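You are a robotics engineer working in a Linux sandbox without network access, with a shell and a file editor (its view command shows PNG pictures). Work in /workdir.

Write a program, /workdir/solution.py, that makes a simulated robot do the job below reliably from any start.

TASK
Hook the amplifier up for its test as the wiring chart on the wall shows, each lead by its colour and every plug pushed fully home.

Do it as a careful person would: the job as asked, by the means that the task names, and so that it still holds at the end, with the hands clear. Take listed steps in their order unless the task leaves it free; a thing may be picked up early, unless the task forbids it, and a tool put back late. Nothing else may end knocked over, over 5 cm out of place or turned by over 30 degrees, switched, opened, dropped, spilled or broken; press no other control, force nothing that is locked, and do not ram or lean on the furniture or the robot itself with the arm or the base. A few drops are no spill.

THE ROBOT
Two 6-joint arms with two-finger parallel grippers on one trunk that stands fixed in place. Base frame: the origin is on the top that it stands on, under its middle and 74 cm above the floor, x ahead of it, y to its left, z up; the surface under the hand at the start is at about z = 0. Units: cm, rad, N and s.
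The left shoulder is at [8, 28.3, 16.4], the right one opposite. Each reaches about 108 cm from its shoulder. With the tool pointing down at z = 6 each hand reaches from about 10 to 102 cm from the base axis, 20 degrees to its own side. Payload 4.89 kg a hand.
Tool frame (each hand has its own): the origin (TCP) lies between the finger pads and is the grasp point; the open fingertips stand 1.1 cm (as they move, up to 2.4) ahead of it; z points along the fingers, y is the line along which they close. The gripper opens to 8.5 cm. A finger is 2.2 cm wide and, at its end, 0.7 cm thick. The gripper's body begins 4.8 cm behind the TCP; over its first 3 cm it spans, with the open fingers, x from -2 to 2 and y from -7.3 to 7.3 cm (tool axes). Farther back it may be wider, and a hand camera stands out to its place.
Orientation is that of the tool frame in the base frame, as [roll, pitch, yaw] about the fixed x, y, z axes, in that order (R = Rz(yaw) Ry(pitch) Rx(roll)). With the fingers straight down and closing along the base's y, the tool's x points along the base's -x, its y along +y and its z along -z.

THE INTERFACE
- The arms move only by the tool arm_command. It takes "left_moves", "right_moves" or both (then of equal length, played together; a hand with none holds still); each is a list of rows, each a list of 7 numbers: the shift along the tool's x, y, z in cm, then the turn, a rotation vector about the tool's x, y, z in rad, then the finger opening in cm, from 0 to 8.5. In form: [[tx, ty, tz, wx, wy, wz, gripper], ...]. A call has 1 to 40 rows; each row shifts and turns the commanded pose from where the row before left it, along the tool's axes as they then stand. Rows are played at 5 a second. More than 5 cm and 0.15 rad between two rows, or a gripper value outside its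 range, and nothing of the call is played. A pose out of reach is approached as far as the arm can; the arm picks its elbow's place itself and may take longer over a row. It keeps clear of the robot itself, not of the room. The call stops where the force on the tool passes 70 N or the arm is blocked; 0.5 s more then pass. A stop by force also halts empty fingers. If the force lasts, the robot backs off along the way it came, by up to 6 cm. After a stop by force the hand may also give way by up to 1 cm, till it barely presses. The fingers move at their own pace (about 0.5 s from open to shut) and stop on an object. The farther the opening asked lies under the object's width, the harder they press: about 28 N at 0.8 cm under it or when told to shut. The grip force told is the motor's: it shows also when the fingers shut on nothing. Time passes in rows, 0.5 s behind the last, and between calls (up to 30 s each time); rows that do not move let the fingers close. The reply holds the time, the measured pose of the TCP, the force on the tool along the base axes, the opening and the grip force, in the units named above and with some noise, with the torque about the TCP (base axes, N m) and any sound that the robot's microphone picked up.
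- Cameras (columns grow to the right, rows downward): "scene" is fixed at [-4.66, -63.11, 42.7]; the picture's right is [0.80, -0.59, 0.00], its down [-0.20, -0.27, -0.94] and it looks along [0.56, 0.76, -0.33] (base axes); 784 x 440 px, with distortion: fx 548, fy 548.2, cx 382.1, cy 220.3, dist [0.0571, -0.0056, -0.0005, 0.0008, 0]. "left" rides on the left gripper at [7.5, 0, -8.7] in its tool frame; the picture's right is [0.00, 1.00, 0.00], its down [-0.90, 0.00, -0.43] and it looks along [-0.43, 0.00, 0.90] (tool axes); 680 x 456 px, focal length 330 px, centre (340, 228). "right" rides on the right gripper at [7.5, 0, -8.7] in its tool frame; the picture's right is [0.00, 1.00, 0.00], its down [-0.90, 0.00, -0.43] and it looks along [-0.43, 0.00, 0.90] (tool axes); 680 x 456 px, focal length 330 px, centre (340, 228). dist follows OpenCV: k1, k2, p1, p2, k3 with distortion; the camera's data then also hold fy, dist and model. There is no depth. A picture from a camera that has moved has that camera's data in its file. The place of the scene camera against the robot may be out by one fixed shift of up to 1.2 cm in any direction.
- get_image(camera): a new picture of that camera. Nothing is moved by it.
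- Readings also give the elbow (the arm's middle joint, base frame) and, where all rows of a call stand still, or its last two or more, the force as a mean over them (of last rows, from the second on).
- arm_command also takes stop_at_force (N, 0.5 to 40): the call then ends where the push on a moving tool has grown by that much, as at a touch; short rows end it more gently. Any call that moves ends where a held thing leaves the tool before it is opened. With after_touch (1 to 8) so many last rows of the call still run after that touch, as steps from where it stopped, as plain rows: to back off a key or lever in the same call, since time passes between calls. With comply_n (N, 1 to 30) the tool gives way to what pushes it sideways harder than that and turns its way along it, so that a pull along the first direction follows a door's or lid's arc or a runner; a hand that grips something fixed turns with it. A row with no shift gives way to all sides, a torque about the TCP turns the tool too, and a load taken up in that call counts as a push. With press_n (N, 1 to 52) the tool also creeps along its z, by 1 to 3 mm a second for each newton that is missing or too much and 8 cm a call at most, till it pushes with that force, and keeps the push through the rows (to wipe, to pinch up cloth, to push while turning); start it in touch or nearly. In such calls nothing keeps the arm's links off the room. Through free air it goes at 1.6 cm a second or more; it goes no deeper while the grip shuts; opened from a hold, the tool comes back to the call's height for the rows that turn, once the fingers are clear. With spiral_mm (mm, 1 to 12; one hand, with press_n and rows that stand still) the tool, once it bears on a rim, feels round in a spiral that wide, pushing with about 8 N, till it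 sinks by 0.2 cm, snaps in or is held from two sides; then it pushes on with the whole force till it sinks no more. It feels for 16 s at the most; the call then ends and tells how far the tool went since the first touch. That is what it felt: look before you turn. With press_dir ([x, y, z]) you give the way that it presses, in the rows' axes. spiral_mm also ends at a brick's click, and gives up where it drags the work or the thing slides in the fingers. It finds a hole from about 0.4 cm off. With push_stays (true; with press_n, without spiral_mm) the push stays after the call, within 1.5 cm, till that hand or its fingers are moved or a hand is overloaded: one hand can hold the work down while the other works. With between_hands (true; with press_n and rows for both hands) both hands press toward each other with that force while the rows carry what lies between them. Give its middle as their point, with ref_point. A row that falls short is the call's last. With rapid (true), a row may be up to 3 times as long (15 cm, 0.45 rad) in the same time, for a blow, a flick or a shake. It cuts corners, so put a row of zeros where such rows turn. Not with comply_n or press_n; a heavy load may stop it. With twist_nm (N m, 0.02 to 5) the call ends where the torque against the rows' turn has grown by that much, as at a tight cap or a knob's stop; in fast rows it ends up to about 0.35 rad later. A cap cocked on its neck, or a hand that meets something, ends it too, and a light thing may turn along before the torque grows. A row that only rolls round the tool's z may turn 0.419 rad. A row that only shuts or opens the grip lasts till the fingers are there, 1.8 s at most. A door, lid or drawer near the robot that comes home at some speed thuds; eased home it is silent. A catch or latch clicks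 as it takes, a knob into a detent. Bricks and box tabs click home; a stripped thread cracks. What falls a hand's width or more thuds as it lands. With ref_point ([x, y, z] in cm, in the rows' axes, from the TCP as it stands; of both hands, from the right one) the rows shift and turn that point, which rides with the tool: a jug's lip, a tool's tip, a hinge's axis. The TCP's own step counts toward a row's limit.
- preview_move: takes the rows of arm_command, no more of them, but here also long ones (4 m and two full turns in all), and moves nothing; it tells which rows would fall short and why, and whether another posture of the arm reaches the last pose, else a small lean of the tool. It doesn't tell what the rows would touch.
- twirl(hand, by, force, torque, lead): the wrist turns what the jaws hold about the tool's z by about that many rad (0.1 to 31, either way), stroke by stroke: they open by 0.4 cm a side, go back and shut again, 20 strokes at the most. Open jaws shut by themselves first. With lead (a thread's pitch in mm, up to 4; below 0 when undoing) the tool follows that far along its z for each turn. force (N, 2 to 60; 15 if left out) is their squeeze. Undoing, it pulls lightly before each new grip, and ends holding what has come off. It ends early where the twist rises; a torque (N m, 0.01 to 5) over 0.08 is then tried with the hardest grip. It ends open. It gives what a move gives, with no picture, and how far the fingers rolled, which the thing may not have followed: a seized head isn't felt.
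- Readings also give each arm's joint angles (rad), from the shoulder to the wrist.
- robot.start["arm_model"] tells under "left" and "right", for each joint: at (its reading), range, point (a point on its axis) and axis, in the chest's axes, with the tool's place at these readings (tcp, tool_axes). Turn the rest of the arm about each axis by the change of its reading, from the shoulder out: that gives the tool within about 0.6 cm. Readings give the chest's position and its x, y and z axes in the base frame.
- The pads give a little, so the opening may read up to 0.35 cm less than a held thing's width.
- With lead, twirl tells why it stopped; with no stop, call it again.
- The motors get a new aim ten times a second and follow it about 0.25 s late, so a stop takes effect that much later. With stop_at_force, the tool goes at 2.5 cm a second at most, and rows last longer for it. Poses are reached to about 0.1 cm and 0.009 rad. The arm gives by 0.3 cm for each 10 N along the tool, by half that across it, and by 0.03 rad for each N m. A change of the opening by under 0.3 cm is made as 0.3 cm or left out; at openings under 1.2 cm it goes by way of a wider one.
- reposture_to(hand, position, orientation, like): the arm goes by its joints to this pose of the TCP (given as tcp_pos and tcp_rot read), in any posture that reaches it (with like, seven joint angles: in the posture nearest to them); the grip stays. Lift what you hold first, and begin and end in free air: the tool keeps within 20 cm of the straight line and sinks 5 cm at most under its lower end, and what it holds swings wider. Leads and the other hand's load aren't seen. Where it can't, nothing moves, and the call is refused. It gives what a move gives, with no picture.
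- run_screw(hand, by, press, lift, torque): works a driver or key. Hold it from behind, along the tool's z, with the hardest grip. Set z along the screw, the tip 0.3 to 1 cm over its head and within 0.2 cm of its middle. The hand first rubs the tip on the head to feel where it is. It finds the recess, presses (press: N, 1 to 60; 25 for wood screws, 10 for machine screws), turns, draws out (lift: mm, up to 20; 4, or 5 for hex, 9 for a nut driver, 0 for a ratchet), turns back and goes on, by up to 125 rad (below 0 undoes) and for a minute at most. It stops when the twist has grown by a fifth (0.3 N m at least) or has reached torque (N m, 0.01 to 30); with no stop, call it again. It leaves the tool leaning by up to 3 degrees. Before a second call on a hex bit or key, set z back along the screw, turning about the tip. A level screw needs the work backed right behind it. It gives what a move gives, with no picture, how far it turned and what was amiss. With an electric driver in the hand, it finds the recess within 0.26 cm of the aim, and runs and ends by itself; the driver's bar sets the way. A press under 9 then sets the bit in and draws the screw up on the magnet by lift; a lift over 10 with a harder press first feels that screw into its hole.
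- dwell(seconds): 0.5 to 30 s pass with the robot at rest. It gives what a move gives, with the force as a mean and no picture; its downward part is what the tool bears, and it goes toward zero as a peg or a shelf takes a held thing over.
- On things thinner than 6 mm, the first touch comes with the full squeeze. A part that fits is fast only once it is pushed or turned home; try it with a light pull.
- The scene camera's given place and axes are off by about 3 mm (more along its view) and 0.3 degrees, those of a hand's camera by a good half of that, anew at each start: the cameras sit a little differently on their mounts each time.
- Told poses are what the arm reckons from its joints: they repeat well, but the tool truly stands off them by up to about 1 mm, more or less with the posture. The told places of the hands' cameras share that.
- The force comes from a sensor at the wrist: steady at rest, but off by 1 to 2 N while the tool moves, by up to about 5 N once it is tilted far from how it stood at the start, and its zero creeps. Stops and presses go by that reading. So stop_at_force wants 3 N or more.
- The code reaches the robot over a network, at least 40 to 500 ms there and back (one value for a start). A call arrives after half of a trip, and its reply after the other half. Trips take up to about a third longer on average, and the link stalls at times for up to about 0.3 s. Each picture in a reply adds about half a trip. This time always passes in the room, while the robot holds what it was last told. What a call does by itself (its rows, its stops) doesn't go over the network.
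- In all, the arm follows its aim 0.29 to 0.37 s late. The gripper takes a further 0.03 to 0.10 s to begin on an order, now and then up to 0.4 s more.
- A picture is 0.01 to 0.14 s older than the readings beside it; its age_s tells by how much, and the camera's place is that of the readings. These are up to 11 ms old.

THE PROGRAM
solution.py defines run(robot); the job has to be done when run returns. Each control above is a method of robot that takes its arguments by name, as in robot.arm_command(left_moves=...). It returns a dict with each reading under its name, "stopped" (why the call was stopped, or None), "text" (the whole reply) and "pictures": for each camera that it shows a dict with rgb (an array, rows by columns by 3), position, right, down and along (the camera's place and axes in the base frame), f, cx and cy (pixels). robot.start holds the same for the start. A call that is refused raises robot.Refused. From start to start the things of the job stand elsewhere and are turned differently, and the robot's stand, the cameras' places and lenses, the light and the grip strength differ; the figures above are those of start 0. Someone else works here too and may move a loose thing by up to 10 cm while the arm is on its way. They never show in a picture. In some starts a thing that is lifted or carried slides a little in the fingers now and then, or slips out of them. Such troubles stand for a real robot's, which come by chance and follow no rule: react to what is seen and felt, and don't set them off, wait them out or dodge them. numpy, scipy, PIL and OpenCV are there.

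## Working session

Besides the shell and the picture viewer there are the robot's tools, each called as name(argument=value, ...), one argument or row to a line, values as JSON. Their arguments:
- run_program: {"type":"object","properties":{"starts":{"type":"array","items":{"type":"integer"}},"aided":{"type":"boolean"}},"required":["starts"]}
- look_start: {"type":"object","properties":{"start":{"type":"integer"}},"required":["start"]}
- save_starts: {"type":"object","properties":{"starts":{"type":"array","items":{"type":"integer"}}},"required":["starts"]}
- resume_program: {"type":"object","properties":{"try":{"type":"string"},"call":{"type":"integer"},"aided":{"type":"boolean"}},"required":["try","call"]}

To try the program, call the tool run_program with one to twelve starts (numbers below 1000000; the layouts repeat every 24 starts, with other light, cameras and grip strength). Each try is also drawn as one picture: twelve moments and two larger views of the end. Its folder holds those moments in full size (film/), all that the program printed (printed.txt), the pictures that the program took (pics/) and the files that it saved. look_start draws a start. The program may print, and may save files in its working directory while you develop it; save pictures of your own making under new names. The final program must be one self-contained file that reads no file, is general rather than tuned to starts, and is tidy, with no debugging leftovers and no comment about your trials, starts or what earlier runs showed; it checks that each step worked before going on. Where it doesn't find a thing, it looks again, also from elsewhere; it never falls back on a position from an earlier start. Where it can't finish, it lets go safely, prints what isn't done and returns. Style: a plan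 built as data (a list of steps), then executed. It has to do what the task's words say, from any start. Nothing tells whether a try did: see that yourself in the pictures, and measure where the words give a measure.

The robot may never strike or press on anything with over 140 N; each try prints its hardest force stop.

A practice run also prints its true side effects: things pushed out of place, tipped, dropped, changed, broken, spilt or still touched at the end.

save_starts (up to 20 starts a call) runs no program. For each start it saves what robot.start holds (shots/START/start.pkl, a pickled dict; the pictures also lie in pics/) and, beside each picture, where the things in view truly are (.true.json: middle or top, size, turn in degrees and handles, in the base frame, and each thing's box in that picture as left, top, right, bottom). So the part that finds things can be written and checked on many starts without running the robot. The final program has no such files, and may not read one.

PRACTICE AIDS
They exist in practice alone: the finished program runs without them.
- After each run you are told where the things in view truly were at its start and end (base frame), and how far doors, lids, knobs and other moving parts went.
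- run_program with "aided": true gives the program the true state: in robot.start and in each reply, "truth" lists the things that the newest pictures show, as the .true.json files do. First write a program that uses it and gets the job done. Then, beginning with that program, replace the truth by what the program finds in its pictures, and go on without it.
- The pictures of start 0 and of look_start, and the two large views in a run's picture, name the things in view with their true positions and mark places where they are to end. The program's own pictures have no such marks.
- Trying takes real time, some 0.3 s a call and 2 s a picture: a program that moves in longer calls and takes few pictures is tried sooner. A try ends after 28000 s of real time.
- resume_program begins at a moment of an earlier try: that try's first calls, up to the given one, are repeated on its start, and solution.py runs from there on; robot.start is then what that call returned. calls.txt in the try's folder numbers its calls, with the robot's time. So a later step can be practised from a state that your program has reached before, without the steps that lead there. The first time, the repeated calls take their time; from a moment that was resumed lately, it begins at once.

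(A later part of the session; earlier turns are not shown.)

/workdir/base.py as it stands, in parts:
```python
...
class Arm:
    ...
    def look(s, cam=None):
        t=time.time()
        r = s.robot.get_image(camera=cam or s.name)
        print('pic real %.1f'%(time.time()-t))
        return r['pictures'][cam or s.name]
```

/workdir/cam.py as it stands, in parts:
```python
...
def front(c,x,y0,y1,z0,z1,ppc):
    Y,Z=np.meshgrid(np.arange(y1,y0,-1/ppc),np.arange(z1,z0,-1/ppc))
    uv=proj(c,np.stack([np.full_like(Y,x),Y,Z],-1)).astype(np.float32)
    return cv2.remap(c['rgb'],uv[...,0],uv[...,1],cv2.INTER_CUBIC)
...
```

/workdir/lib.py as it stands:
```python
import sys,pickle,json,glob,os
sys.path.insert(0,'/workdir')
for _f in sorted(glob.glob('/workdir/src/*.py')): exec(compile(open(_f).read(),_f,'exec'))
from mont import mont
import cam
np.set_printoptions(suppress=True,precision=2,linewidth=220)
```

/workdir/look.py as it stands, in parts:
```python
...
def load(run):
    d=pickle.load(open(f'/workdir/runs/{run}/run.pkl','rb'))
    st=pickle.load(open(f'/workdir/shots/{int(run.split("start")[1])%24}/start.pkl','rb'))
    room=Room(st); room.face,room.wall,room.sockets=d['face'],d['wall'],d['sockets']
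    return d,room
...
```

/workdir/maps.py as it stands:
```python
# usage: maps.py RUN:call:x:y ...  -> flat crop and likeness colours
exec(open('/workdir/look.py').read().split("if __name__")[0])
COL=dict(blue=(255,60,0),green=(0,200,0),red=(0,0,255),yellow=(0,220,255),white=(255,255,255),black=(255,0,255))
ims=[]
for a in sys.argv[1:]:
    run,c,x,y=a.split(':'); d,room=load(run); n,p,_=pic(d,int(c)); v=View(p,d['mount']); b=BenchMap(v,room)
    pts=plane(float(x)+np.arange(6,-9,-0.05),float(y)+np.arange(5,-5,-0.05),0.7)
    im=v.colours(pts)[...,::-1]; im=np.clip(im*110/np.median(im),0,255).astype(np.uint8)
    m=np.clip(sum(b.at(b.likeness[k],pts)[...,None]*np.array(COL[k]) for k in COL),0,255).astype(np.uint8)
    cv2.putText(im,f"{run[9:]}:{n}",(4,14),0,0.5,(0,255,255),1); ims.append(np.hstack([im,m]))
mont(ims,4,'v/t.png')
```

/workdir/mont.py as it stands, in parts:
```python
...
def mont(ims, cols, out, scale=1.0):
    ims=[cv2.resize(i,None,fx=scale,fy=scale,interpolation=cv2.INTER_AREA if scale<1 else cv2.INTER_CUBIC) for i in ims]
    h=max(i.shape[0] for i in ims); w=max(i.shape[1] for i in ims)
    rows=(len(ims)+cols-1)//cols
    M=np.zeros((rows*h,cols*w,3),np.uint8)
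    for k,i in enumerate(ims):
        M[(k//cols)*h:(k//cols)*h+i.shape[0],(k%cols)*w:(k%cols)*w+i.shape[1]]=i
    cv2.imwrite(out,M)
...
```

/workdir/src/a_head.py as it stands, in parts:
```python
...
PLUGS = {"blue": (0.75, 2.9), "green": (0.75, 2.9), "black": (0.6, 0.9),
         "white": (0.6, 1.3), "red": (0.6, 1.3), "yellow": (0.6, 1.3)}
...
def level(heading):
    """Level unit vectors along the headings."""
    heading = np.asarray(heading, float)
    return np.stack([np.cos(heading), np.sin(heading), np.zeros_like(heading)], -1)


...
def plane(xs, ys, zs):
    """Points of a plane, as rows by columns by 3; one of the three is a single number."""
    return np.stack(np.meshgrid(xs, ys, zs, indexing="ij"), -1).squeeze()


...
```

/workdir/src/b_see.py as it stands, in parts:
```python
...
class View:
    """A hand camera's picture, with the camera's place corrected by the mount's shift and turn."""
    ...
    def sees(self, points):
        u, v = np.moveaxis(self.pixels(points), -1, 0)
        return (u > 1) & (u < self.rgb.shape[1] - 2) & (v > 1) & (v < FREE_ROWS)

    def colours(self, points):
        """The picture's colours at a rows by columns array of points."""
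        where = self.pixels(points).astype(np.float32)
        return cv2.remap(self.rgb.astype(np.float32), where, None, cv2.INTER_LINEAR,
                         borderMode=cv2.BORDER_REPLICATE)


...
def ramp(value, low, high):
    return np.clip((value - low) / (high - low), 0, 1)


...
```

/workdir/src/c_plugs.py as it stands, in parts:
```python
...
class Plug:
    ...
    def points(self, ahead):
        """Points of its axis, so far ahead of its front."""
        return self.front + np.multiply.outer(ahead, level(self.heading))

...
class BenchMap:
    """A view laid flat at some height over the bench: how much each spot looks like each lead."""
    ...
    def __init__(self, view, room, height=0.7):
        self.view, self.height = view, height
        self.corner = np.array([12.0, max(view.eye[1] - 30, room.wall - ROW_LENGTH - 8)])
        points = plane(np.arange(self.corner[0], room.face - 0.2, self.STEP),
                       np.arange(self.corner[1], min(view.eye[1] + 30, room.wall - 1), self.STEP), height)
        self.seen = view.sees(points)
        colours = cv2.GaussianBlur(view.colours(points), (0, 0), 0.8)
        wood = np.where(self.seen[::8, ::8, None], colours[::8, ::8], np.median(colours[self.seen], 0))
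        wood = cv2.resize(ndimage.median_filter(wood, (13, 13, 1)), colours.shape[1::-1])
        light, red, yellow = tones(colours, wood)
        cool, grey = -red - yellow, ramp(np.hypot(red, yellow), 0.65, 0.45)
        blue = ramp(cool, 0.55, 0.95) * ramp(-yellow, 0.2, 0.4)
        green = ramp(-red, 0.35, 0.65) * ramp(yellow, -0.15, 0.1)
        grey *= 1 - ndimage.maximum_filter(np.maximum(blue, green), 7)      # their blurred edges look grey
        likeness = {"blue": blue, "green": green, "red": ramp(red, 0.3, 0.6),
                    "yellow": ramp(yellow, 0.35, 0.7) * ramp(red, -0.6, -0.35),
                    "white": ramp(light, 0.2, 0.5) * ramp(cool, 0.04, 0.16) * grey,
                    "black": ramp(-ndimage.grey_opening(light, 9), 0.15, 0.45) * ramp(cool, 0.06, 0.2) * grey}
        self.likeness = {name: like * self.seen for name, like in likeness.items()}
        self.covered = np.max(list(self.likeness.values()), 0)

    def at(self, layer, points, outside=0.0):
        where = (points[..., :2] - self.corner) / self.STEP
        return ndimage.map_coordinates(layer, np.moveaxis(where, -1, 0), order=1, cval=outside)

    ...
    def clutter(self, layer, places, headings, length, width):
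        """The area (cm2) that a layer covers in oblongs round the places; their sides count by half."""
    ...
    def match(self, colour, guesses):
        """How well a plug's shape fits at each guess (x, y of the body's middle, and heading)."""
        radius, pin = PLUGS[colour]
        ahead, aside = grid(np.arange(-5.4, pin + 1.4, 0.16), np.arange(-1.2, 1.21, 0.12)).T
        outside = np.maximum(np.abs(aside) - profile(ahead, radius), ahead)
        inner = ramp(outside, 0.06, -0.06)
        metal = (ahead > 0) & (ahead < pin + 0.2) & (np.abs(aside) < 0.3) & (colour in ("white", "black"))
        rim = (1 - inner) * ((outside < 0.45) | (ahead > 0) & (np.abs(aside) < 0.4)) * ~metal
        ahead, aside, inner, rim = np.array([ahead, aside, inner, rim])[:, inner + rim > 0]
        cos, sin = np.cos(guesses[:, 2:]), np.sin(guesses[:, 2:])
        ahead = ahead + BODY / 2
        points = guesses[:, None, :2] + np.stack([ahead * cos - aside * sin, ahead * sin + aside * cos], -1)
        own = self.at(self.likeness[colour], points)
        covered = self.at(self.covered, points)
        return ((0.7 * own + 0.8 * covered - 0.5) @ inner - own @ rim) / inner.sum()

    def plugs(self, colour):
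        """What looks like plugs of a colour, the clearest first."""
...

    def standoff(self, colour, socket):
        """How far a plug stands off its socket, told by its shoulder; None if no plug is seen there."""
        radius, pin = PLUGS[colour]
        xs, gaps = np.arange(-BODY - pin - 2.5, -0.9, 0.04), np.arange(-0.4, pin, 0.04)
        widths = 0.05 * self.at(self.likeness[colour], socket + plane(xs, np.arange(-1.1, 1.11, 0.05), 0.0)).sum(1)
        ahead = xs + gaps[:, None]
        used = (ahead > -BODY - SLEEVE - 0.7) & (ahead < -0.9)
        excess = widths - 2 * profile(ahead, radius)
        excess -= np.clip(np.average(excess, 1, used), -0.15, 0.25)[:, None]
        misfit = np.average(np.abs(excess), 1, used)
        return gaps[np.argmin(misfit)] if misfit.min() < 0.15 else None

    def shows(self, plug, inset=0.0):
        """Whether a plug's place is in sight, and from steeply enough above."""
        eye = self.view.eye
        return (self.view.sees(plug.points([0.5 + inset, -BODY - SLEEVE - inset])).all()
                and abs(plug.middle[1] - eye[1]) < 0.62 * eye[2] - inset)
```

View /workdir/v/t.png

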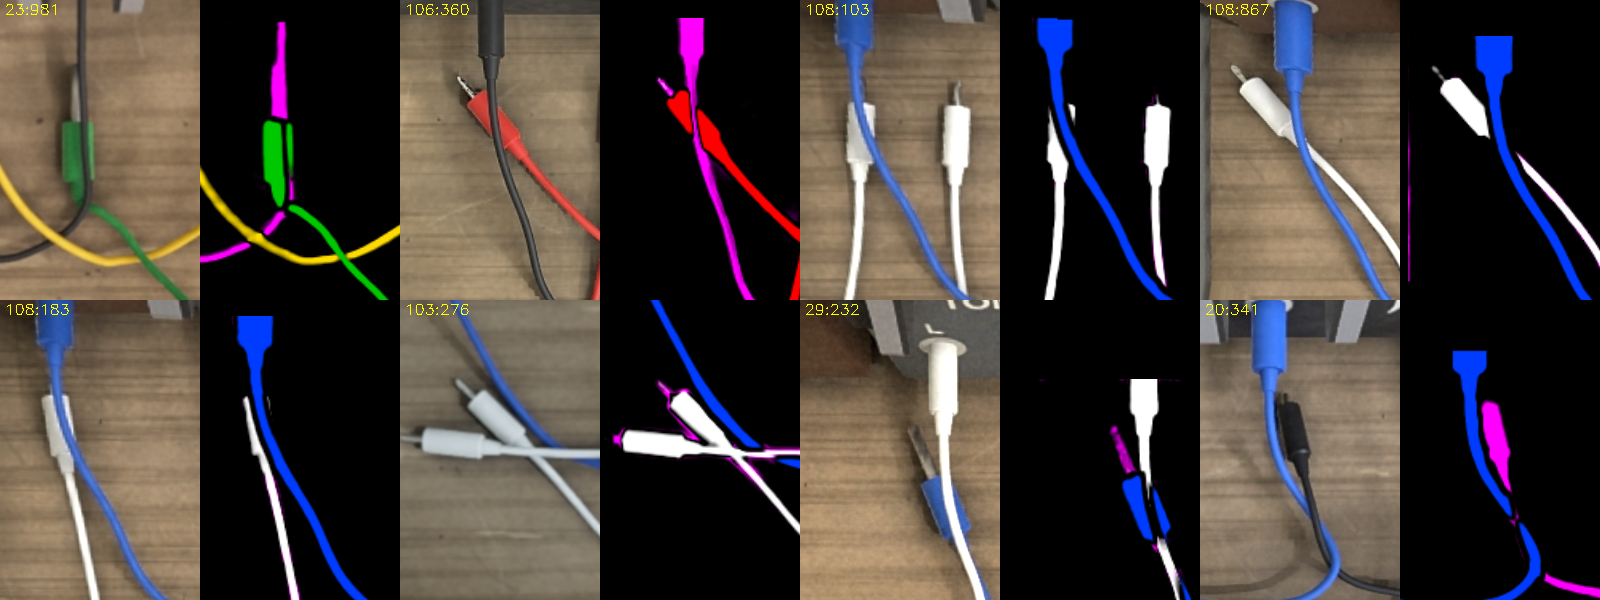

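```bash
cd /workdir; cp -r src old/src_022; python - <<'E'
p='src/c_plugs.py'; s=open(p).read()
old=s[s.index('        grey *= 1 - ndimage'):s.index('        self.likeness = {name')]
new='''        fringe = 0.0 * ndimage.maximum_filter(np.maximum(blue, green), 7)      # their blurred edges look grey
        likeness = {"blue": blue, "green": green, "red": ramp(red, 0.3, 0.6),
                    "yellow": ramp(yellow, 0.35, 0.7) * ramp(red, -0.6, -0.35),
                    "white": ramp(light - fringe, 0.2, 0.5) * ramp(cool, 0.04, 0.16) * grey,
                    "black": ramp(-ndimage.grey_opening(light, 9) - fringe, 0.15, 0.45) * ramp(cool, 0.06, 0.2) * grey}
        self.dbg = light, red, yellow
'''
open(p,'w').write(s.replace(old,new))
E
python maps.py 021_start23:981:38:0 022_start108:103:37:47 022_start108:183:37:47 021_start29:232:40:42 021_start20:341:38:26 022_start103:209:38:50 022_start97:61:35:3 022_start118:61:31:1 022_start110:61:38:-3 021_start16:200:35:35 022_start98:35:40:38 021_start18:35:36:36
```

```text
(no output)
```

View /workdir/v/t.png

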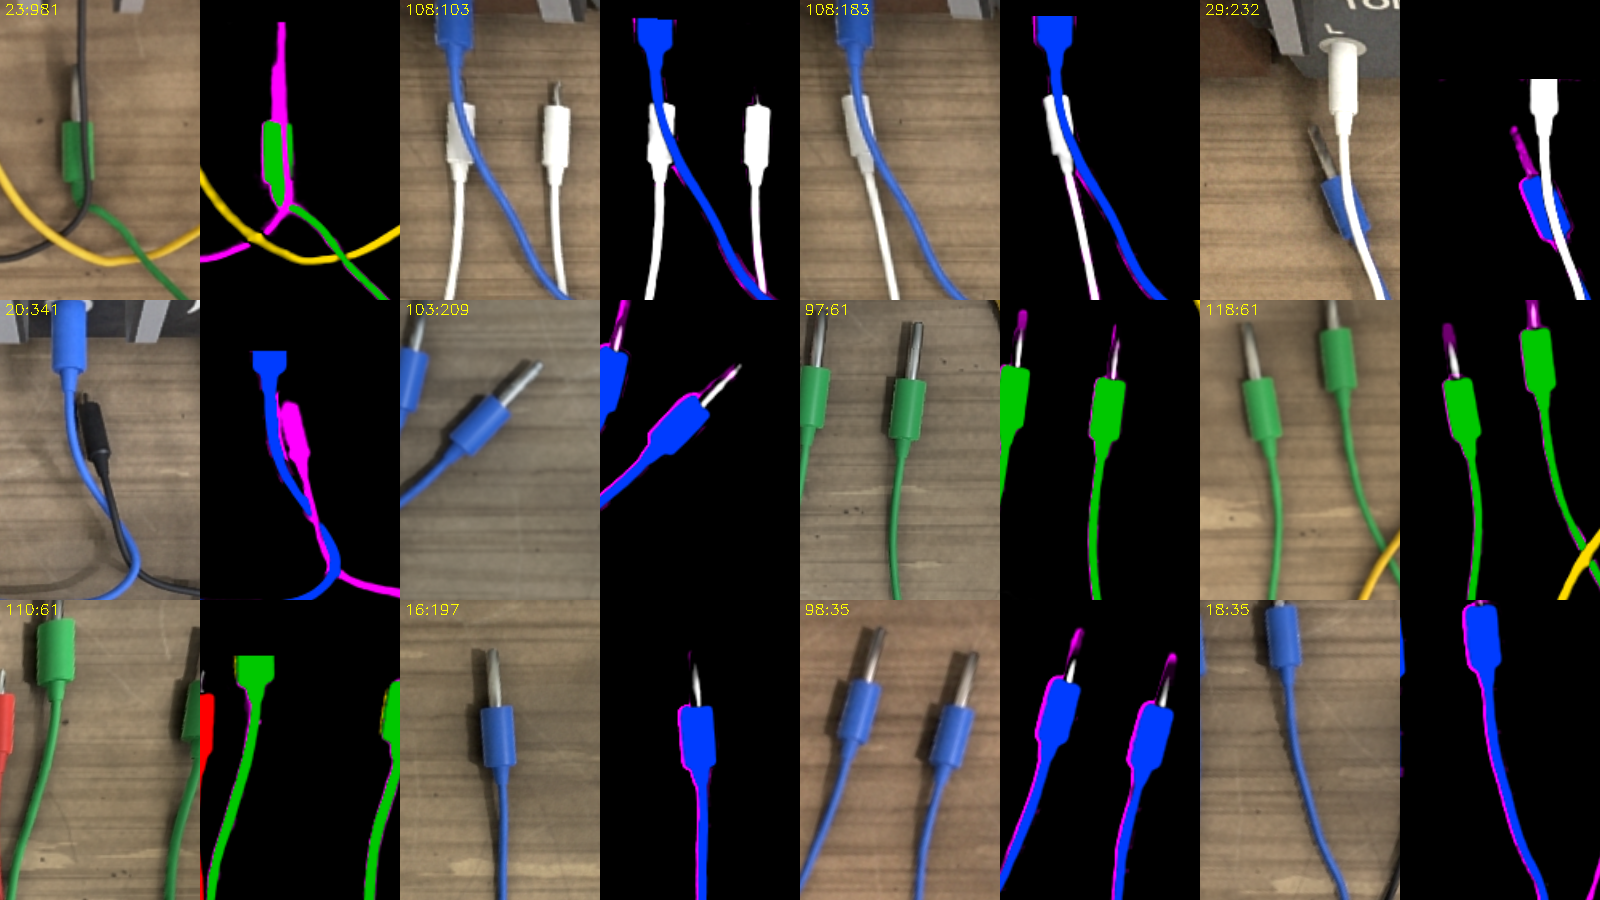

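```bash
cd /workdir; python - <<'E'
p='src/c_plugs.py'; s=open(p).read()
old=s[s.index('        fringe = 0.0'):s.index('        self.likeness = {name')]
new='''        black = ramp(-ndimage.grey_opening(light, 9), 0.15, 0.45) * ramp(cool, 0.06, 0.2) * grey
        fringe = ndimage.maximum_filter(np.maximum(blue, green), 7)     # where their edges make a thin dark line
        likeness = {"blue": blue, "green": green, "red": ramp(red, 0.3, 0.6),
                    "yellow": ramp(yellow, 0.35, 0.7) * ramp(red, -0.6, -0.35),
                    "white": ramp(light, 0.2, 0.5) * ramp(cool, 0.04, 0.16) * grey,
                    "black": (1 - fringe) * black + fringe * ndimage.grey_opening(black, 4)}
'''
open(p,'w').write(s.replace(old,new))
E
python maps.py 021_start23:981:38:0 021_start29:232:40:42 021_start20:341:38:26 022_start103:209:38:50 021_start16:200:35:35 022_start98:35:40:38 021_start18:35:36:36 022_start108:183:37:47
cat > cmp.py <<'E'
# compare detections of two source versions on the saved pictures
import sys,glob,pickle,numpy as np
from multiprocessing import Pool
def ver(d):
    g={}
    for f in sorted(glob.glob(d+'/*.py')): exec(compile(open(f).read(),f,'exec'),g)
    return g
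A,B=ver(sys.argv[1]),ver('/workdir/src')
def one(run):
    d=pickle.load(open(f'/workdir/runs/{run}/run.pkl','rb')); st=pickle.load(open(f'/workdir/shots/{int(run.split("start")[1])%24}/start.pkl','rb'))
    out=[]
    for n,p,_ in d['log'][9::int(sys.argv[2])]:
        res=[]
        for g in (A,B):
            room=g['Room'](st); room.face,room.wall,room.sockets=d['face'],d['wall'],d['sockets']
            b=g['BenchMap'](g['View'](p,d['mount']),room)
            res.append([(c,*q.front[:2],q.heading,q.score,float(b.clutter(q.surroundings,q.points(-1.85),q.heading,2.5,2*g['PLUGS'][c][0]+2.5))) for c in g['PLUGS'] for q in b.plugs(c) if b.shows(q) and q.score>0.25])
        out.append((run,n,res))
    return out
if __name__=='__main__':
    runs=[r.split('/')[-1] for pat in sys.argv[3:] for r in sorted(glob.glob('/workdir/runs/'+pat))]
    with Pool(2) as P: R=sum(P.map(one,runs),[])
    pickle.dump(R,open('/workdir/v/cmp.pkl','wb'))
E
time python cmp.py old/src_022 4 '02[12]_*'
cat > cmp2.py <<'E'
import pickle,numpy as np
R=pickle.load(open('/workdir/v/cmp.pkl','rb')); same=[]
for run,n,(a,b) in R:
    for u,v,tag in ((a,b,'gone'),(b,a,'new')):
        for p in u:
            m=[q for q in v if q[0]==p[0] and np.hypot(p[1]-q[1],p[2]-q[2])<1]
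            if p[4]>0.42 and (not m or m[0][4]<=0.42): print(tag,run[4:],n,p[0],np.round(p[1:],2),[round(q[4],2) for q in m])
            elif m and tag=='gone' and p[4]>0.42: same.append(np.subtract(m[0][1:],p[1:]))
same=np.array(same); print(len(same),np.percentile(same,[1,10,50,90,99],axis=0).round(2))
E
python cmp2.py
```

```text
new start23 319 black [30.94  4.92 -1.34  0.44  5.01] [np.float64(0.27)]
new start23 1204 black [ 46.48 -10.85  -1.65   0.52   1.59] []
new start23 1204 yellow [46.63 -9.8  -0.05  0.42  1.3 ] [np.float64(0.4)]
new start29 208 blue [37.18 40.36  0.41  0.5   1.3 ] [np.float64(0.33)]
new start29 232 blue [37.1  40.4   0.44  0.47  1.26] [np.float64(0.27)]
new start108 147 white [ 3.781e+01  4.897e+01 -3.000e-02  5.900e-01  1.350e+00] []
new start108 159 white [ 3.788e+01  4.893e+01 -4.000e-02  6.700e-01  1.410e+00] []
new start108 204 white [38.21 49.3   0.17  0.48  1.21] []
new start108 272 white [38.24 49.35  0.18  0.58  1.07] []
new start108 327 white [38.3  49.36  0.18  0.6   1.07] []
new start108 382 white [38.3  49.32  0.17  0.59  1.1 ] []
new start108 437 white [38.28 49.32  0.17  0.57  1.07] []
new start108 496 green [19.89  3.16  1.28  0.49  0.47] []
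new start108 648 white [38.28 49.34  0.17  0.57  1.1 ] []
new start108 826 white [38.26 49.33  0.17  0.57  1.11] []
new start108 877 white [38.56 50.2   0.83  0.68  1.38] [np.float64(0.38)]
new start108 901 white [38.55 50.22  0.83  0.68  1.52] [np.float64(0.39)]
1235 [[-0.   -0.01  0.    0.    0.  ]
 [ 0.    0.    0.    0.    0.  ]
 [ 0.    0.    0.    0.    0.  ]
 [ 0.    0.    0.    0.    0.  ]
 [ 0.02  0.01  0.    0.03  0.11]]
real	3m46.790s
user	7m14.673s
sys	0m1.723s
```

View /workdir/v/t.png

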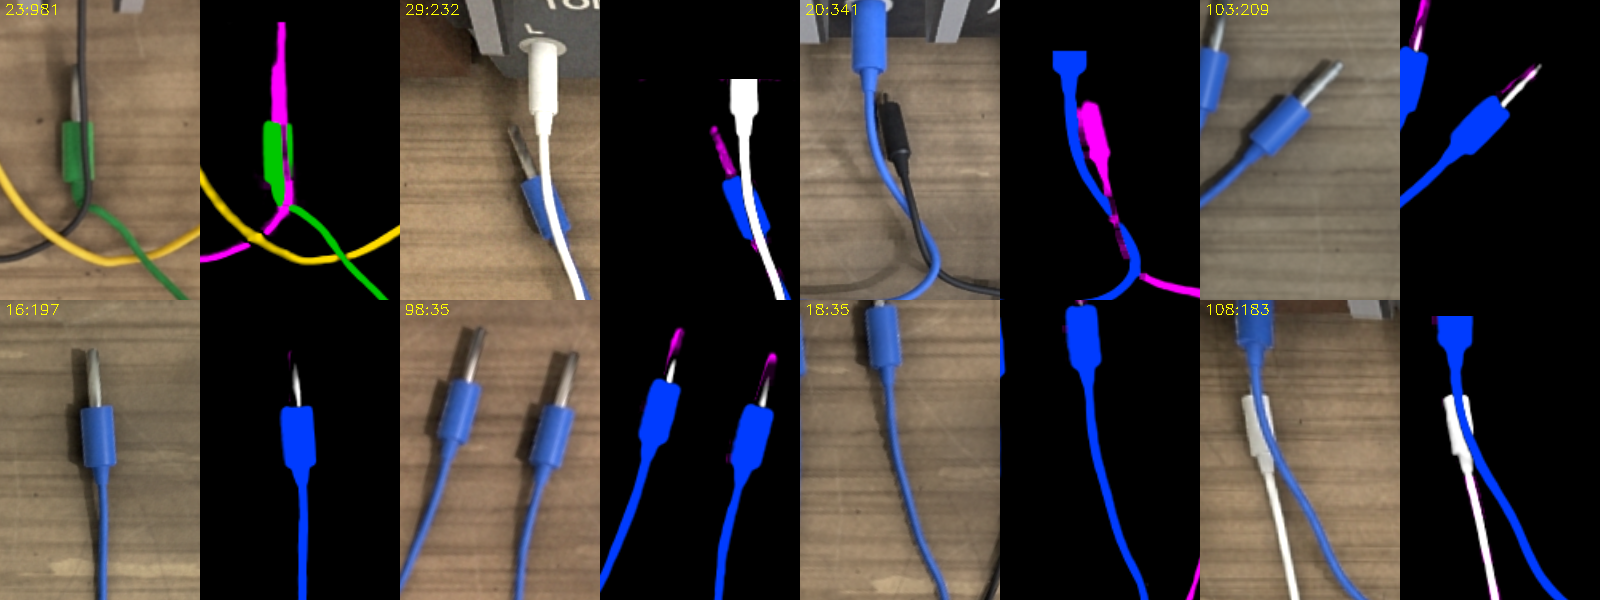

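```bash
cd /workdir; for r in 63 20; do grep -E "^take|^note|^!!| pic$" runs/021_start$r/log.txt | awk '/ pic$/{printf "%s",$1; next} {print substr($0,1,60)}' | sed -n '7,30p' | cut -c1-200 | tr '\n' ' '; echo; done; python look.py 021_start63:139,156,168,215,408,432,455,505,540 021_start20:341,378,396 -c 3
```

```text
[153][156]take aside [156] black(36.0,21.2,-1;0.76) cost 2.2 clut 0.85 !! move_aside the fingers did not shut on the plug alone !! connect the fingers did not shut on the plug alone [167]note lost black [170][173][176][179][182][185][188][191][194][197][200]note FISH black 200  [203][206][209][212][226][229]take insert 6 [229] black(34.7,20.8,28;0.80) cost 0.3 clut 0 [252]take insert 9 [252] black(23.5,2.3,-26;0.75) cost 0.3 clut 0 [276][279][282][285]take insert 4 [285] white(38.1,45.6,19;0.83) cost 2.5 clut 0 note giveway 306 [311]take insert 1 [311] white(35.7,49.6,64;0.80) cost 2.9 clut 0 [334][337][340][343]take insert 0 [343] blue(36.6,32.0,1;0.85) cost 0.8 clut 0.0 [371]take insert 3 [371] blue(37.9,26.0,-29;0.85) cost 1.8 clut 0 [400][403][406][409][412][415][418][421][424][427][430][433][436][439]note FISH red 439  [442][445][448][451]!! fish_out the fingers did not shut on the plug alone !! connect the fingers did not shut on the plug alone [461][464][467][470][473][476][479][482][485][488][491]note FISH red 491  [494][497][500][503]note giveway 515 !! carry the lead is caught !! fish_out the lead is caught !! connect the lead is caught [525][528][531][534][537][540]take insert 2 [540] red(30.5,8.8,-12;0.82) cost 1.7 clut 0.1 note giveway 562 [567][570]take insert 5 [570] red(21.3,8.6,-92;0.81) cost 0.8 clut 0.0 [594][597][600][603]take insert 7 [603] yellow(36.1,-12.7,1;0.80) cost 0.3 clut  
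[174][177][180][183]take aside [183] green(31.1,-7.0,-15;0.84) cost 0.7 clut 0.0 [198]take insert 7 [198] yellow(33.2,-16.0,10;0.79) cost 0.4 clut [222]take insert 10 [222] yellow(33.1,-19.6,-72;0.82) cost 0.3 cl [246][249][252][255]take insert 8 [255] green(32.3,-2.3,-12;0.83) cost 0.1 clut  [283]take insert 11 [283] green(35.3,-6.5,-16;0.85) cost 0.1 clut [308][311][314][317]take insert 9 [317] black(35.0,20.8,-30;0.76) cost 0.4 clut  [341]take aside [341] black(39.0,26.6,12;0.55) cost 12.2 clut 1.3 note giveway 354 note giveway 358 !! carry the lead is caught note giveway 366 !! carry the lead is caught !! move_aside the lead is caught !! connect the lead is caught [377]note lost black [380][383]note lost black note FISH black 383  [386][389][392][395]!! fish_out the fingers did not shut on the plug alone !! connect the fingers did not shut on the plug alone [405][408][411]note lost black [414][417][420]note lost black note FISH black 420  [423][426][429][432][435][449][452]take insert 6 [452] black(19.8,13.7,-157;0.58) cost 0.3 clut [477][480][483]take insert 4 [483] white(38.0,37.5,-2;0.80) cost 1.4 clut 0 
```

View /workdir/v/t.png

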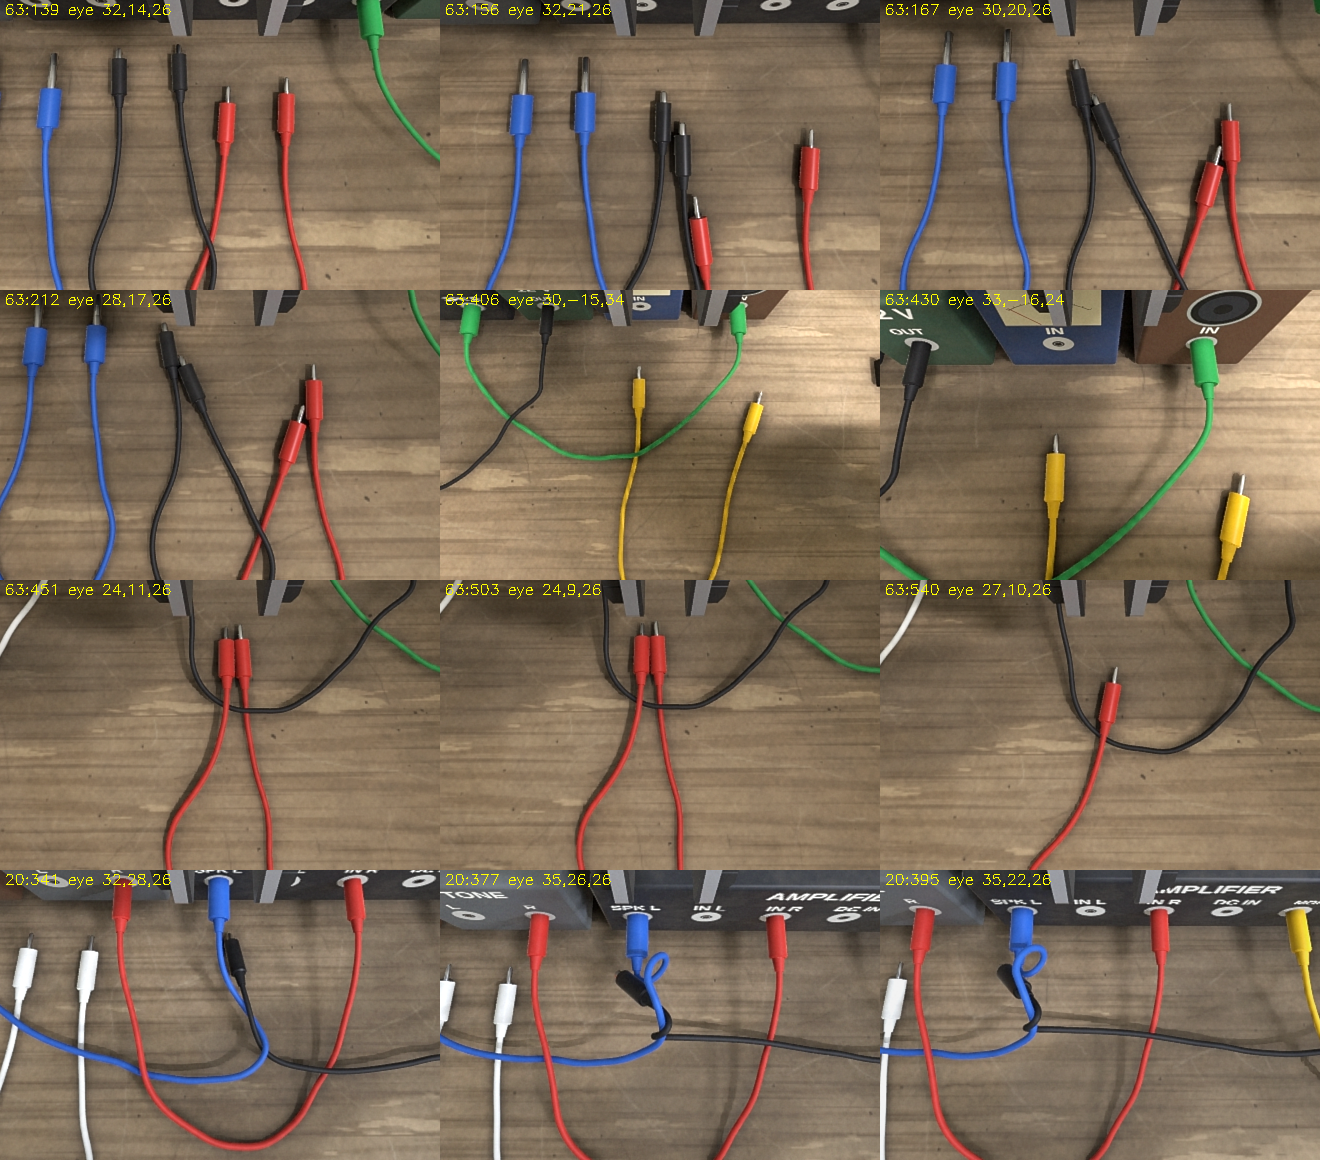

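```bash
cd /workdir; cp -r src old/src_022b; python - <<'E'
p='src/c_plugs.py'; s=open(p).read()
old='''        return ((0.7 * own + 0.8 * covered - 0.5) @ inner - own @ rim) / inner.sum()
'''
new='''        spill = own @ rim - 0.6 * np.abs(own @ (rim * np.sign(aside.round(2))))     # its partner may lie beside it
        return ((0.7 * own + 0.8 * covered - 0.5) @ inner - spill) / inner.sum()
'''
assert old in s
s=s.replace(old,new)
old='''    def standoff(self'''
new='''    def lies_under(self, colour, other):
        """How surely a lead's cord passes under another's: it goes on at both sides of the other's colour."""
        spots = np.argwhere(self.likeness[other][::2, ::2] > 0.7) * 2 * self.STEP + self.corner
        onward = np.linspace(0.7, 1.9, 4)[:, None] * level(np.arange(0, np.pi, np.pi / 24))[:, None, :2]
        sides = [self.at(self.likeness[colour], spots[:, None, None] + way * onward).mean(-1) for way in (-1, 1)]
        clear = self.at(self.likeness[colour], spots) < 0.2
        return ramp(np.sum((np.minimum(*sides).max(1, initial=0) > 0.7) & clear), 1, 5)

    def standoff(self'''
s=s.replace(old,new)
open(p,'w').write(s)
E
python look.py 021_start63:156,167,212,451,503 -d | grep -E "black|red"
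cat > under.py <<'E'
exec(open('/workdir/look.py').read().split("if __name__")[0])
import time
ims=[]
for run in sys.argv[1:]:
    d,room=load(run); out=Counter(); bs=[]
    for n,p,_ in d['log'][9:12]:
        b=BenchMap(View(p,d['mount']),room); bs.append(b); t=time.time()
        for a,c in itertools.permutations(PLUGS,2): out[a,c]=max(out[a,c],b.lies_under(a,c))
    print(run[9:],' '.join(f'{c}/{a}:{v:.1f}' for (a,c),v in out.items() if v>0),'%.1fs'%(time.time()-t))
    pts=plane(room.face+np.arange(0,-29,-0.12),room.wall+np.arange(0,-88,-0.12),0.7); im=np.zeros(pts.shape); best=np.full(pts.shape[:2],1e9)
    for b in bs:
        dist=np.where(b.view.sees(pts),abs(pts[...,1]-b.view.eye[1]),1e9); m=dist<best; im[m]=b.view.colours(pts)[m]; best=np.minimum(best,dist)
    im=np.ascontiguousarray(np.clip(im[...,::-1]*110/np.median(im),0,255).astype(np.uint8)); cv2.putText(im,run[9:],(4,14),0,0.5,(0,255,255),1); ims.append(im)
mont(ims,2,'v/t.png')
E
python under.py 021_start{23,63,20,29} 022_start{100,103,107,108,115,118}
```

```text
156 black [35.96 21.18] -1 0.79 True
156 black [33.64 19.73] 0 0.79 True
156 black [38.46 32.2 ] 2 0.13 True
156 red [32.66 10.2 ] -11 0.80 True
156 red [27.85 18.8 ] 6 0.69 True
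167 black [35.06 21.71] 31 0.46 True
167 black [38.14 27.35] 2 0.21 True
167 red [32.29  9.89] -5 0.81 True
167 red [29.1  11.53] -20 0.66 True
212 black [35.13 21.78] 31 0.49 True
212 black [25.08 15.65] 20 0.14 True
212 red [32.32  9.92] -5 0.80 True
212 red [29.05 11.55] -20 0.65 True
212 red [24.16 13.89] -18 0.14 True
451 black [27.95 12.77] 54 0.31 True
451 black [29.38 28.25] -49 0.24 False
451 black [33.06 13.25] 7 0.20 False
451 black [32.78 -2.38] -42 0.13 False
451 red [31.23  9.11] -25 0.38 True
451 red [22.45 10.71] -36 0.18 True
451 red [20.76  7.51] 1 0.12 True
451 red [24.92  8.97] 13 0.10 True
503 black [29.29 28.42] -48 0.26 False
503 black [29.26 13.09] 35 0.22 True
503 black [32.71 13.43] 10 0.18 False
503 black [32.49 -1.94] -42 0.14 False
503 black [25.55 10.13] 92 0.13 True
503 red [31.23  9.66] -8 0.51 True
503 red [22.63 10.69] -35 0.20 True
503 red [24.95  8.93] 13 0.11 True
23 red/green:0.8 blue/black:0.8 green/red:0.5 0.1s
63 red/black:0.5 black/red:1.0 0.1s
20 black/blue:0.8 blue/black:0.2 0.1s
29 white/blue:1.0 yellow/green:1.0 0.1s
100  0.1s
103 white/blue:0.2 yellow/green:0.8 blue/white:1.0 0.1s
107 yellow/green:1.0 green/yellow:1.0 0.1s
108 black/blue:0.8 red/black:0.8 black/red:0.8 0.1s
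115 black/blue:0.5 blue/black:1.0 black/white:0.2 0.1s
118 yellow/green:1.0 red/black:1.0 green/yellow:1.0 0.1s
```

View /workdir/v/t.png

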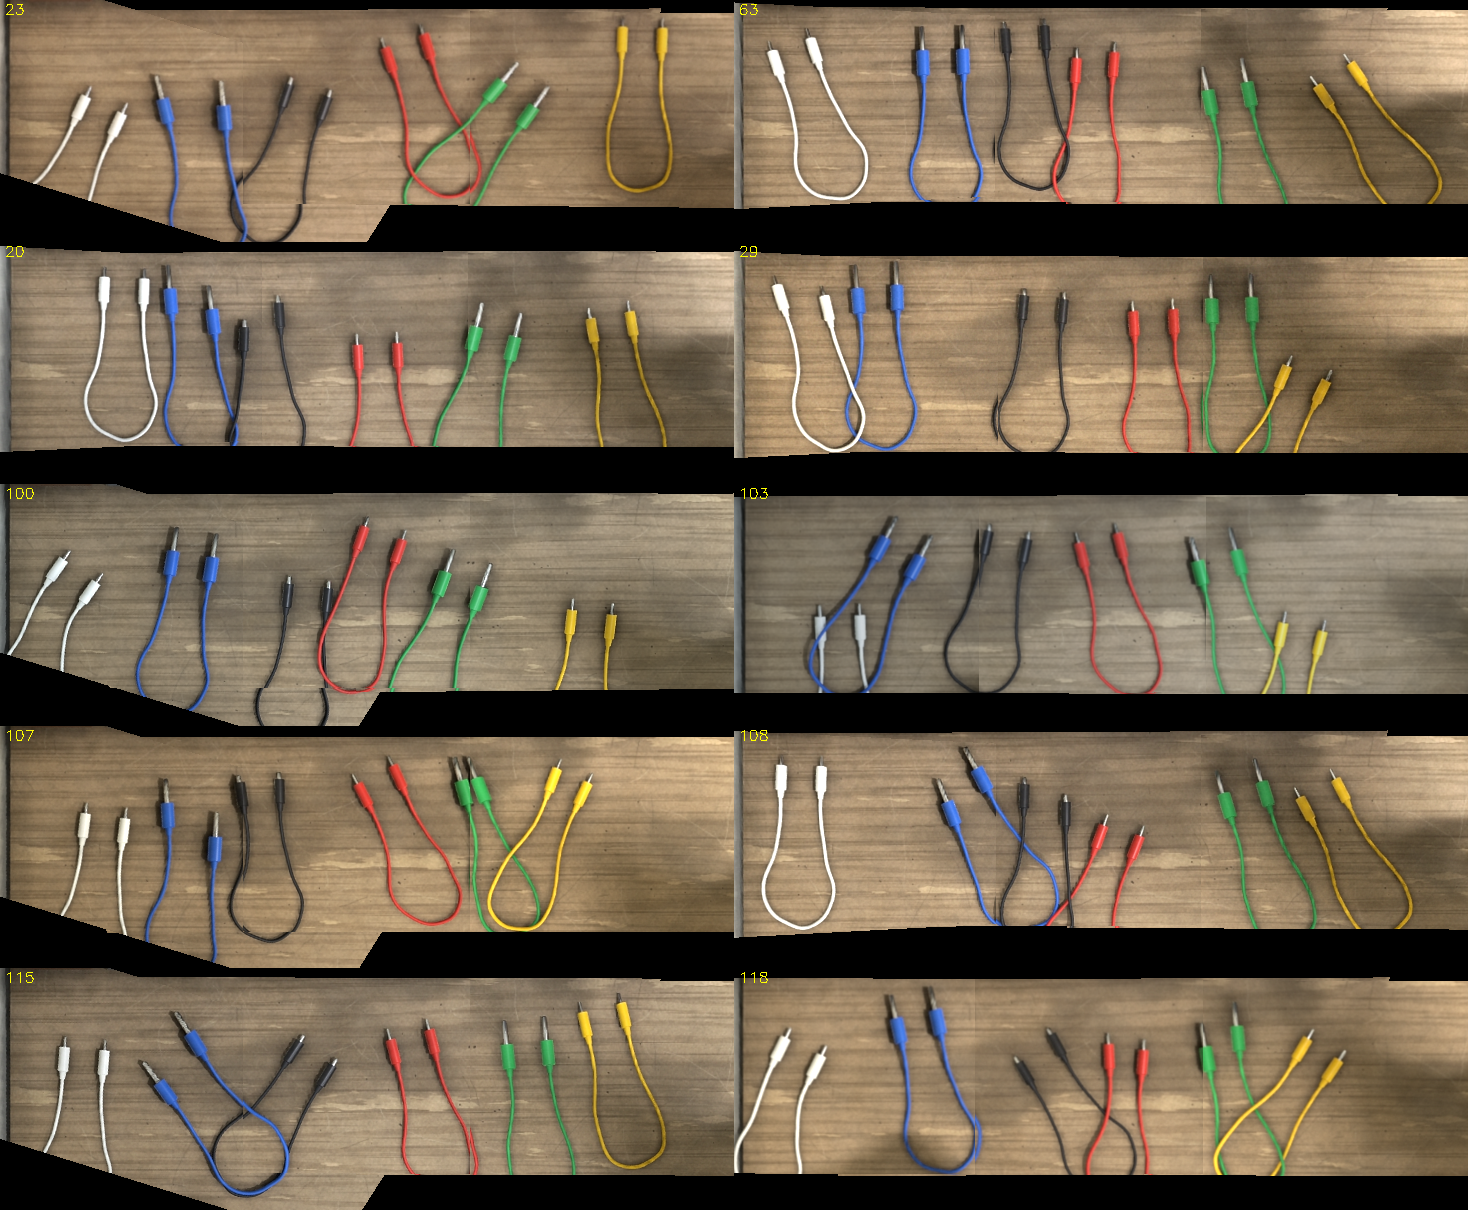

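```bash
cd /workdir; python - <<'E'
p='src/c_plugs.py'; s=open(p).read()
s=s[:s.index('    def lies_under')]+s[s.index('    def standoff(self'):]
open(p,'w').write(s)
E
for r in 577,594 803,822 909,926 960,977; do awk -v a=${r%,*} -v b=${r#*,} '{n=substr($1,2)+0} /^  \[/ && n>=a && n<=b' runs/021_start23/log.txt | sed -E "s/t=[0-9]+ \([0-9]+\) //; s/\{'stop_at_force': //; s/stopped in.*/STOP/; s/left_mean.*//; s/ +/ /g" | tr '\n' ';'; echo; done; python look.py 021_start23:573,598,800,829,905,930,956,978,981 -c 3
```

```text
 [577] n=10 8} [39.82 9.2 4.27] F [0.6, -0.1, -0.4] o 1.91 ; [578] n=1 [39.82 9.2 4.27] F [0.4, 0.0, 0.2] o 0.28 ; [579] n=3 9.0} [39.79 9.16 8.96] F [0.7, -1.5, -1.9] o 0.28 ; [581] n=5 9.0} [35.81 6.11 8.9 ] F [1.9, 4.2, -1.6] o 0.28 STOP; [582] n=4 6} [37.18 8.8 8.96] F [1.2, -4.7, -1.4] o 0.28 STOP; [583] n=4 11.0} [37.25 8.43 11.87] F [2.6, -8.8, -2.8] o 0.28 STOP; [585] n=5 11.0} [35.07 6.9 12.51] F [3.1, 4.5, -3.7] o 0.28 STOP; [586] n=5 6} [36.39 8.47 10.25] F [1.6, -5.4, -2.0] o 0.28 STOP; [587] n=1 13.0} [36.43 8.42 11.02] F [3.0, -8.2, -3.4] o 0.28 ; [589] n=5 13.0} [34.02 6.58 10.88] F [3.8, 6.7, -3.0] o 0.28 STOP; [590] n=4 6} [35.29 8.25 9.69] F [2.9, -4.5, -1.9] o 0.28 STOP; [591] n=1 [35.36 8.14 9.63] F [0.7, -0.1, -0.3] o 1.56 ; [592] n=1 6} [35.35 8.14 9.63] F [0.5, -0.2, -0.5] o 1.56 ; [594] n=15 12.0} [40.01 17.18 24.18] F [0.6, -0.4, -0.2] o 1.56 ;
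 [803] n=13 12.0} [37.7 13.65 8.99] F [1.4, 0.5, 0.1] o 1.89 ; [804] n=13 8} [37.74 13.7 2.61] F [0.3, -0.1, 5.3] o 1.84 ; [805] n=1 [37.7 13.69 2.6 ] F [1.3, -0.3, 5.7] o 1.89 ; [806] n=1 [37.83 13.66 2.63] F [1.4, -0.9, 6.2] o 0.48 ; [807] n=4 9.0} [37.67 13.64 8.69] F [0.8, -0.1, -0.5] o 0.44 ; [809] n=5 9.0} [36.65 12.98 8.66] F [5.6, 2.8, -1.6] o 0.53 STOP; [810] n=4 6} [39.73 14.5 8.66] F [0.3, -1.2, 0.6] o 0.39 ; [811] n=4 11.0} [39.78 14.46 13.38] F [4.0, -1.4, -5.8] o 0.53 STOP; [813] n=6 11.0} [39.05 14.21 13.06] F [5.9, 1.5, -7.3] o 0.53 STOP; [814] n=6 6} [42.31 14.99 9.18] F [0.3, -2.0, 0.8] o 0.44 ; [815] n=1 13.0} [42.34 14.99 10.92] F [1.0, -3.2, -1.2] o 0.48 ; [817] n=6 13.0} [37.67 12.44 10.66] F [6.4, 4.9, -4.3] o 0.53 STOP; [818] n=4 6} [40.43 14.4 9.19] F [0.6, -1.2, 1.0] o 0.44 ; [819] n=1 [40.42 14.4 9.19] F [0.7, -0.7, 0.4] o 1.56 ; [820] n=1 6} [40.42 14.4 9.19] F [0.8, -0.8, 0.6] o 1.56 ; [822] n=16 12.0} [49.41 43.78 17.78] F [1.0, 0.2, 0.1] o 1.56 ;
 [909] n=10 8} [40.56 16.01 4.25] F [0.7, -1.0, 1.4] o 1.89 ; [910] n=1 [40.56 16. 4.27] F [1.0, -0.9, 1.2] o 0.39 ; [911] n=3 9.0} [40.49 16.01 8.91] F [1.0, -1.1, -1.1] o 0.44 ; [913] n=5 9.0} [38.19 14.9 8.93] F [2.5, 3.2, -0.5] o 0.44 STOP; [914] n=4 6} [39.66 16.54 8.97] F [1.3, -4.2, 0.1] o 0.44 STOP; [915] n=4 11.0} [39.62 16.36 13.19] F [3.4, -7.3, -5.2] o 0.44 STOP; [917] n=5 11.0} [38.8 16.08 12.94] F [3.5, -1.4, -5.4] o 0.44 STOP; [918] n=6 6} [41.97 14.88 9.16] F [0.0, 0.0, 1.2] o 0.39 ; [919] n=1 13.0} [41.93 14.94 10.87] F [0.6, 0.4, -0.4] o 0.44 ; [921] n=5 13.0} [39.9 14.57 10.73] F [1.6, 7.6, -1.6] o 0.44 STOP; [922] n=4 6} [40.28 16.56 9.47] F [0.8, -5.0, 0.2] o 0.44 STOP; [923] n=1 [40.26 16.59 9.44] F [0.8, -0.5, 0.0] o 1.52 ; [924] n=1 6} [40.26 16.59 9.44] F [0.7, -0.6, -0.3]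 o 1.52 ; [926] n=9 12.0} [40.35 16.9 24.26] F [1.4, -0.5, 0.6] o 1.52 ;
 [960] n=10 8} [38.12 5.29 4.33] F [1.3, -1.0, 1.1] o 1.91 ; [961] n=1 [38.12 5.29 4.33] F [1.3, -0.8, 1.2] o 0.28 ; [962] n=3 9.0} [38.15 5.24 8.9 ] F [1.3, -1.2, -0.2] o 0.28 ; [964] n=5 9.0} [34.57 2.06 8.95] F [1.6, 0.1, -0.2] o 0.28 STOP; [965] n=4 6} [38.09 2.24 8.93] F [1.0, -0.6, 0.6] o 0.28 ; [966] n=4 11.0} [38.1 2.23 15.9 ] F [1.9, -1.3, -3.3] o 0.28 ; [968] n=4 11.0} [34.09 -0.43 15.79] F [6.3, 2.5, -4.5] o 0.28 STOP; [969] n=7 6} [37.22 0.74 9.97] F [1.1, -0.9, 0.6] o 0.28 ; [970] n=1 13.0} [37.23 0.77 10.92] F [0.6, -0.3, -0.3] o 0.28 ; [972] n=4 13.0} [25.29 -6.74 10.93] F [4.8, -0.5, -0.7] o 0.32 ; [973] n=7 13.0} [25.02 -6.69 4.5 ] F [1.7, -0.2, 1.1] o 0.28 ; [974] n=1 [25.02 -6.69 4.5 ] F [1.4, -0.3, 0.9] o 1.52 ; [975] n=3 6} [25.06 -6.76 8.99] F [2.1, -0.8, -0.4] o 1.52 ; [977] n=13 12.0} [ 40.22 -10.3 24.13] F [1.0, 0.1, 0.4] o 1.47 ;
```

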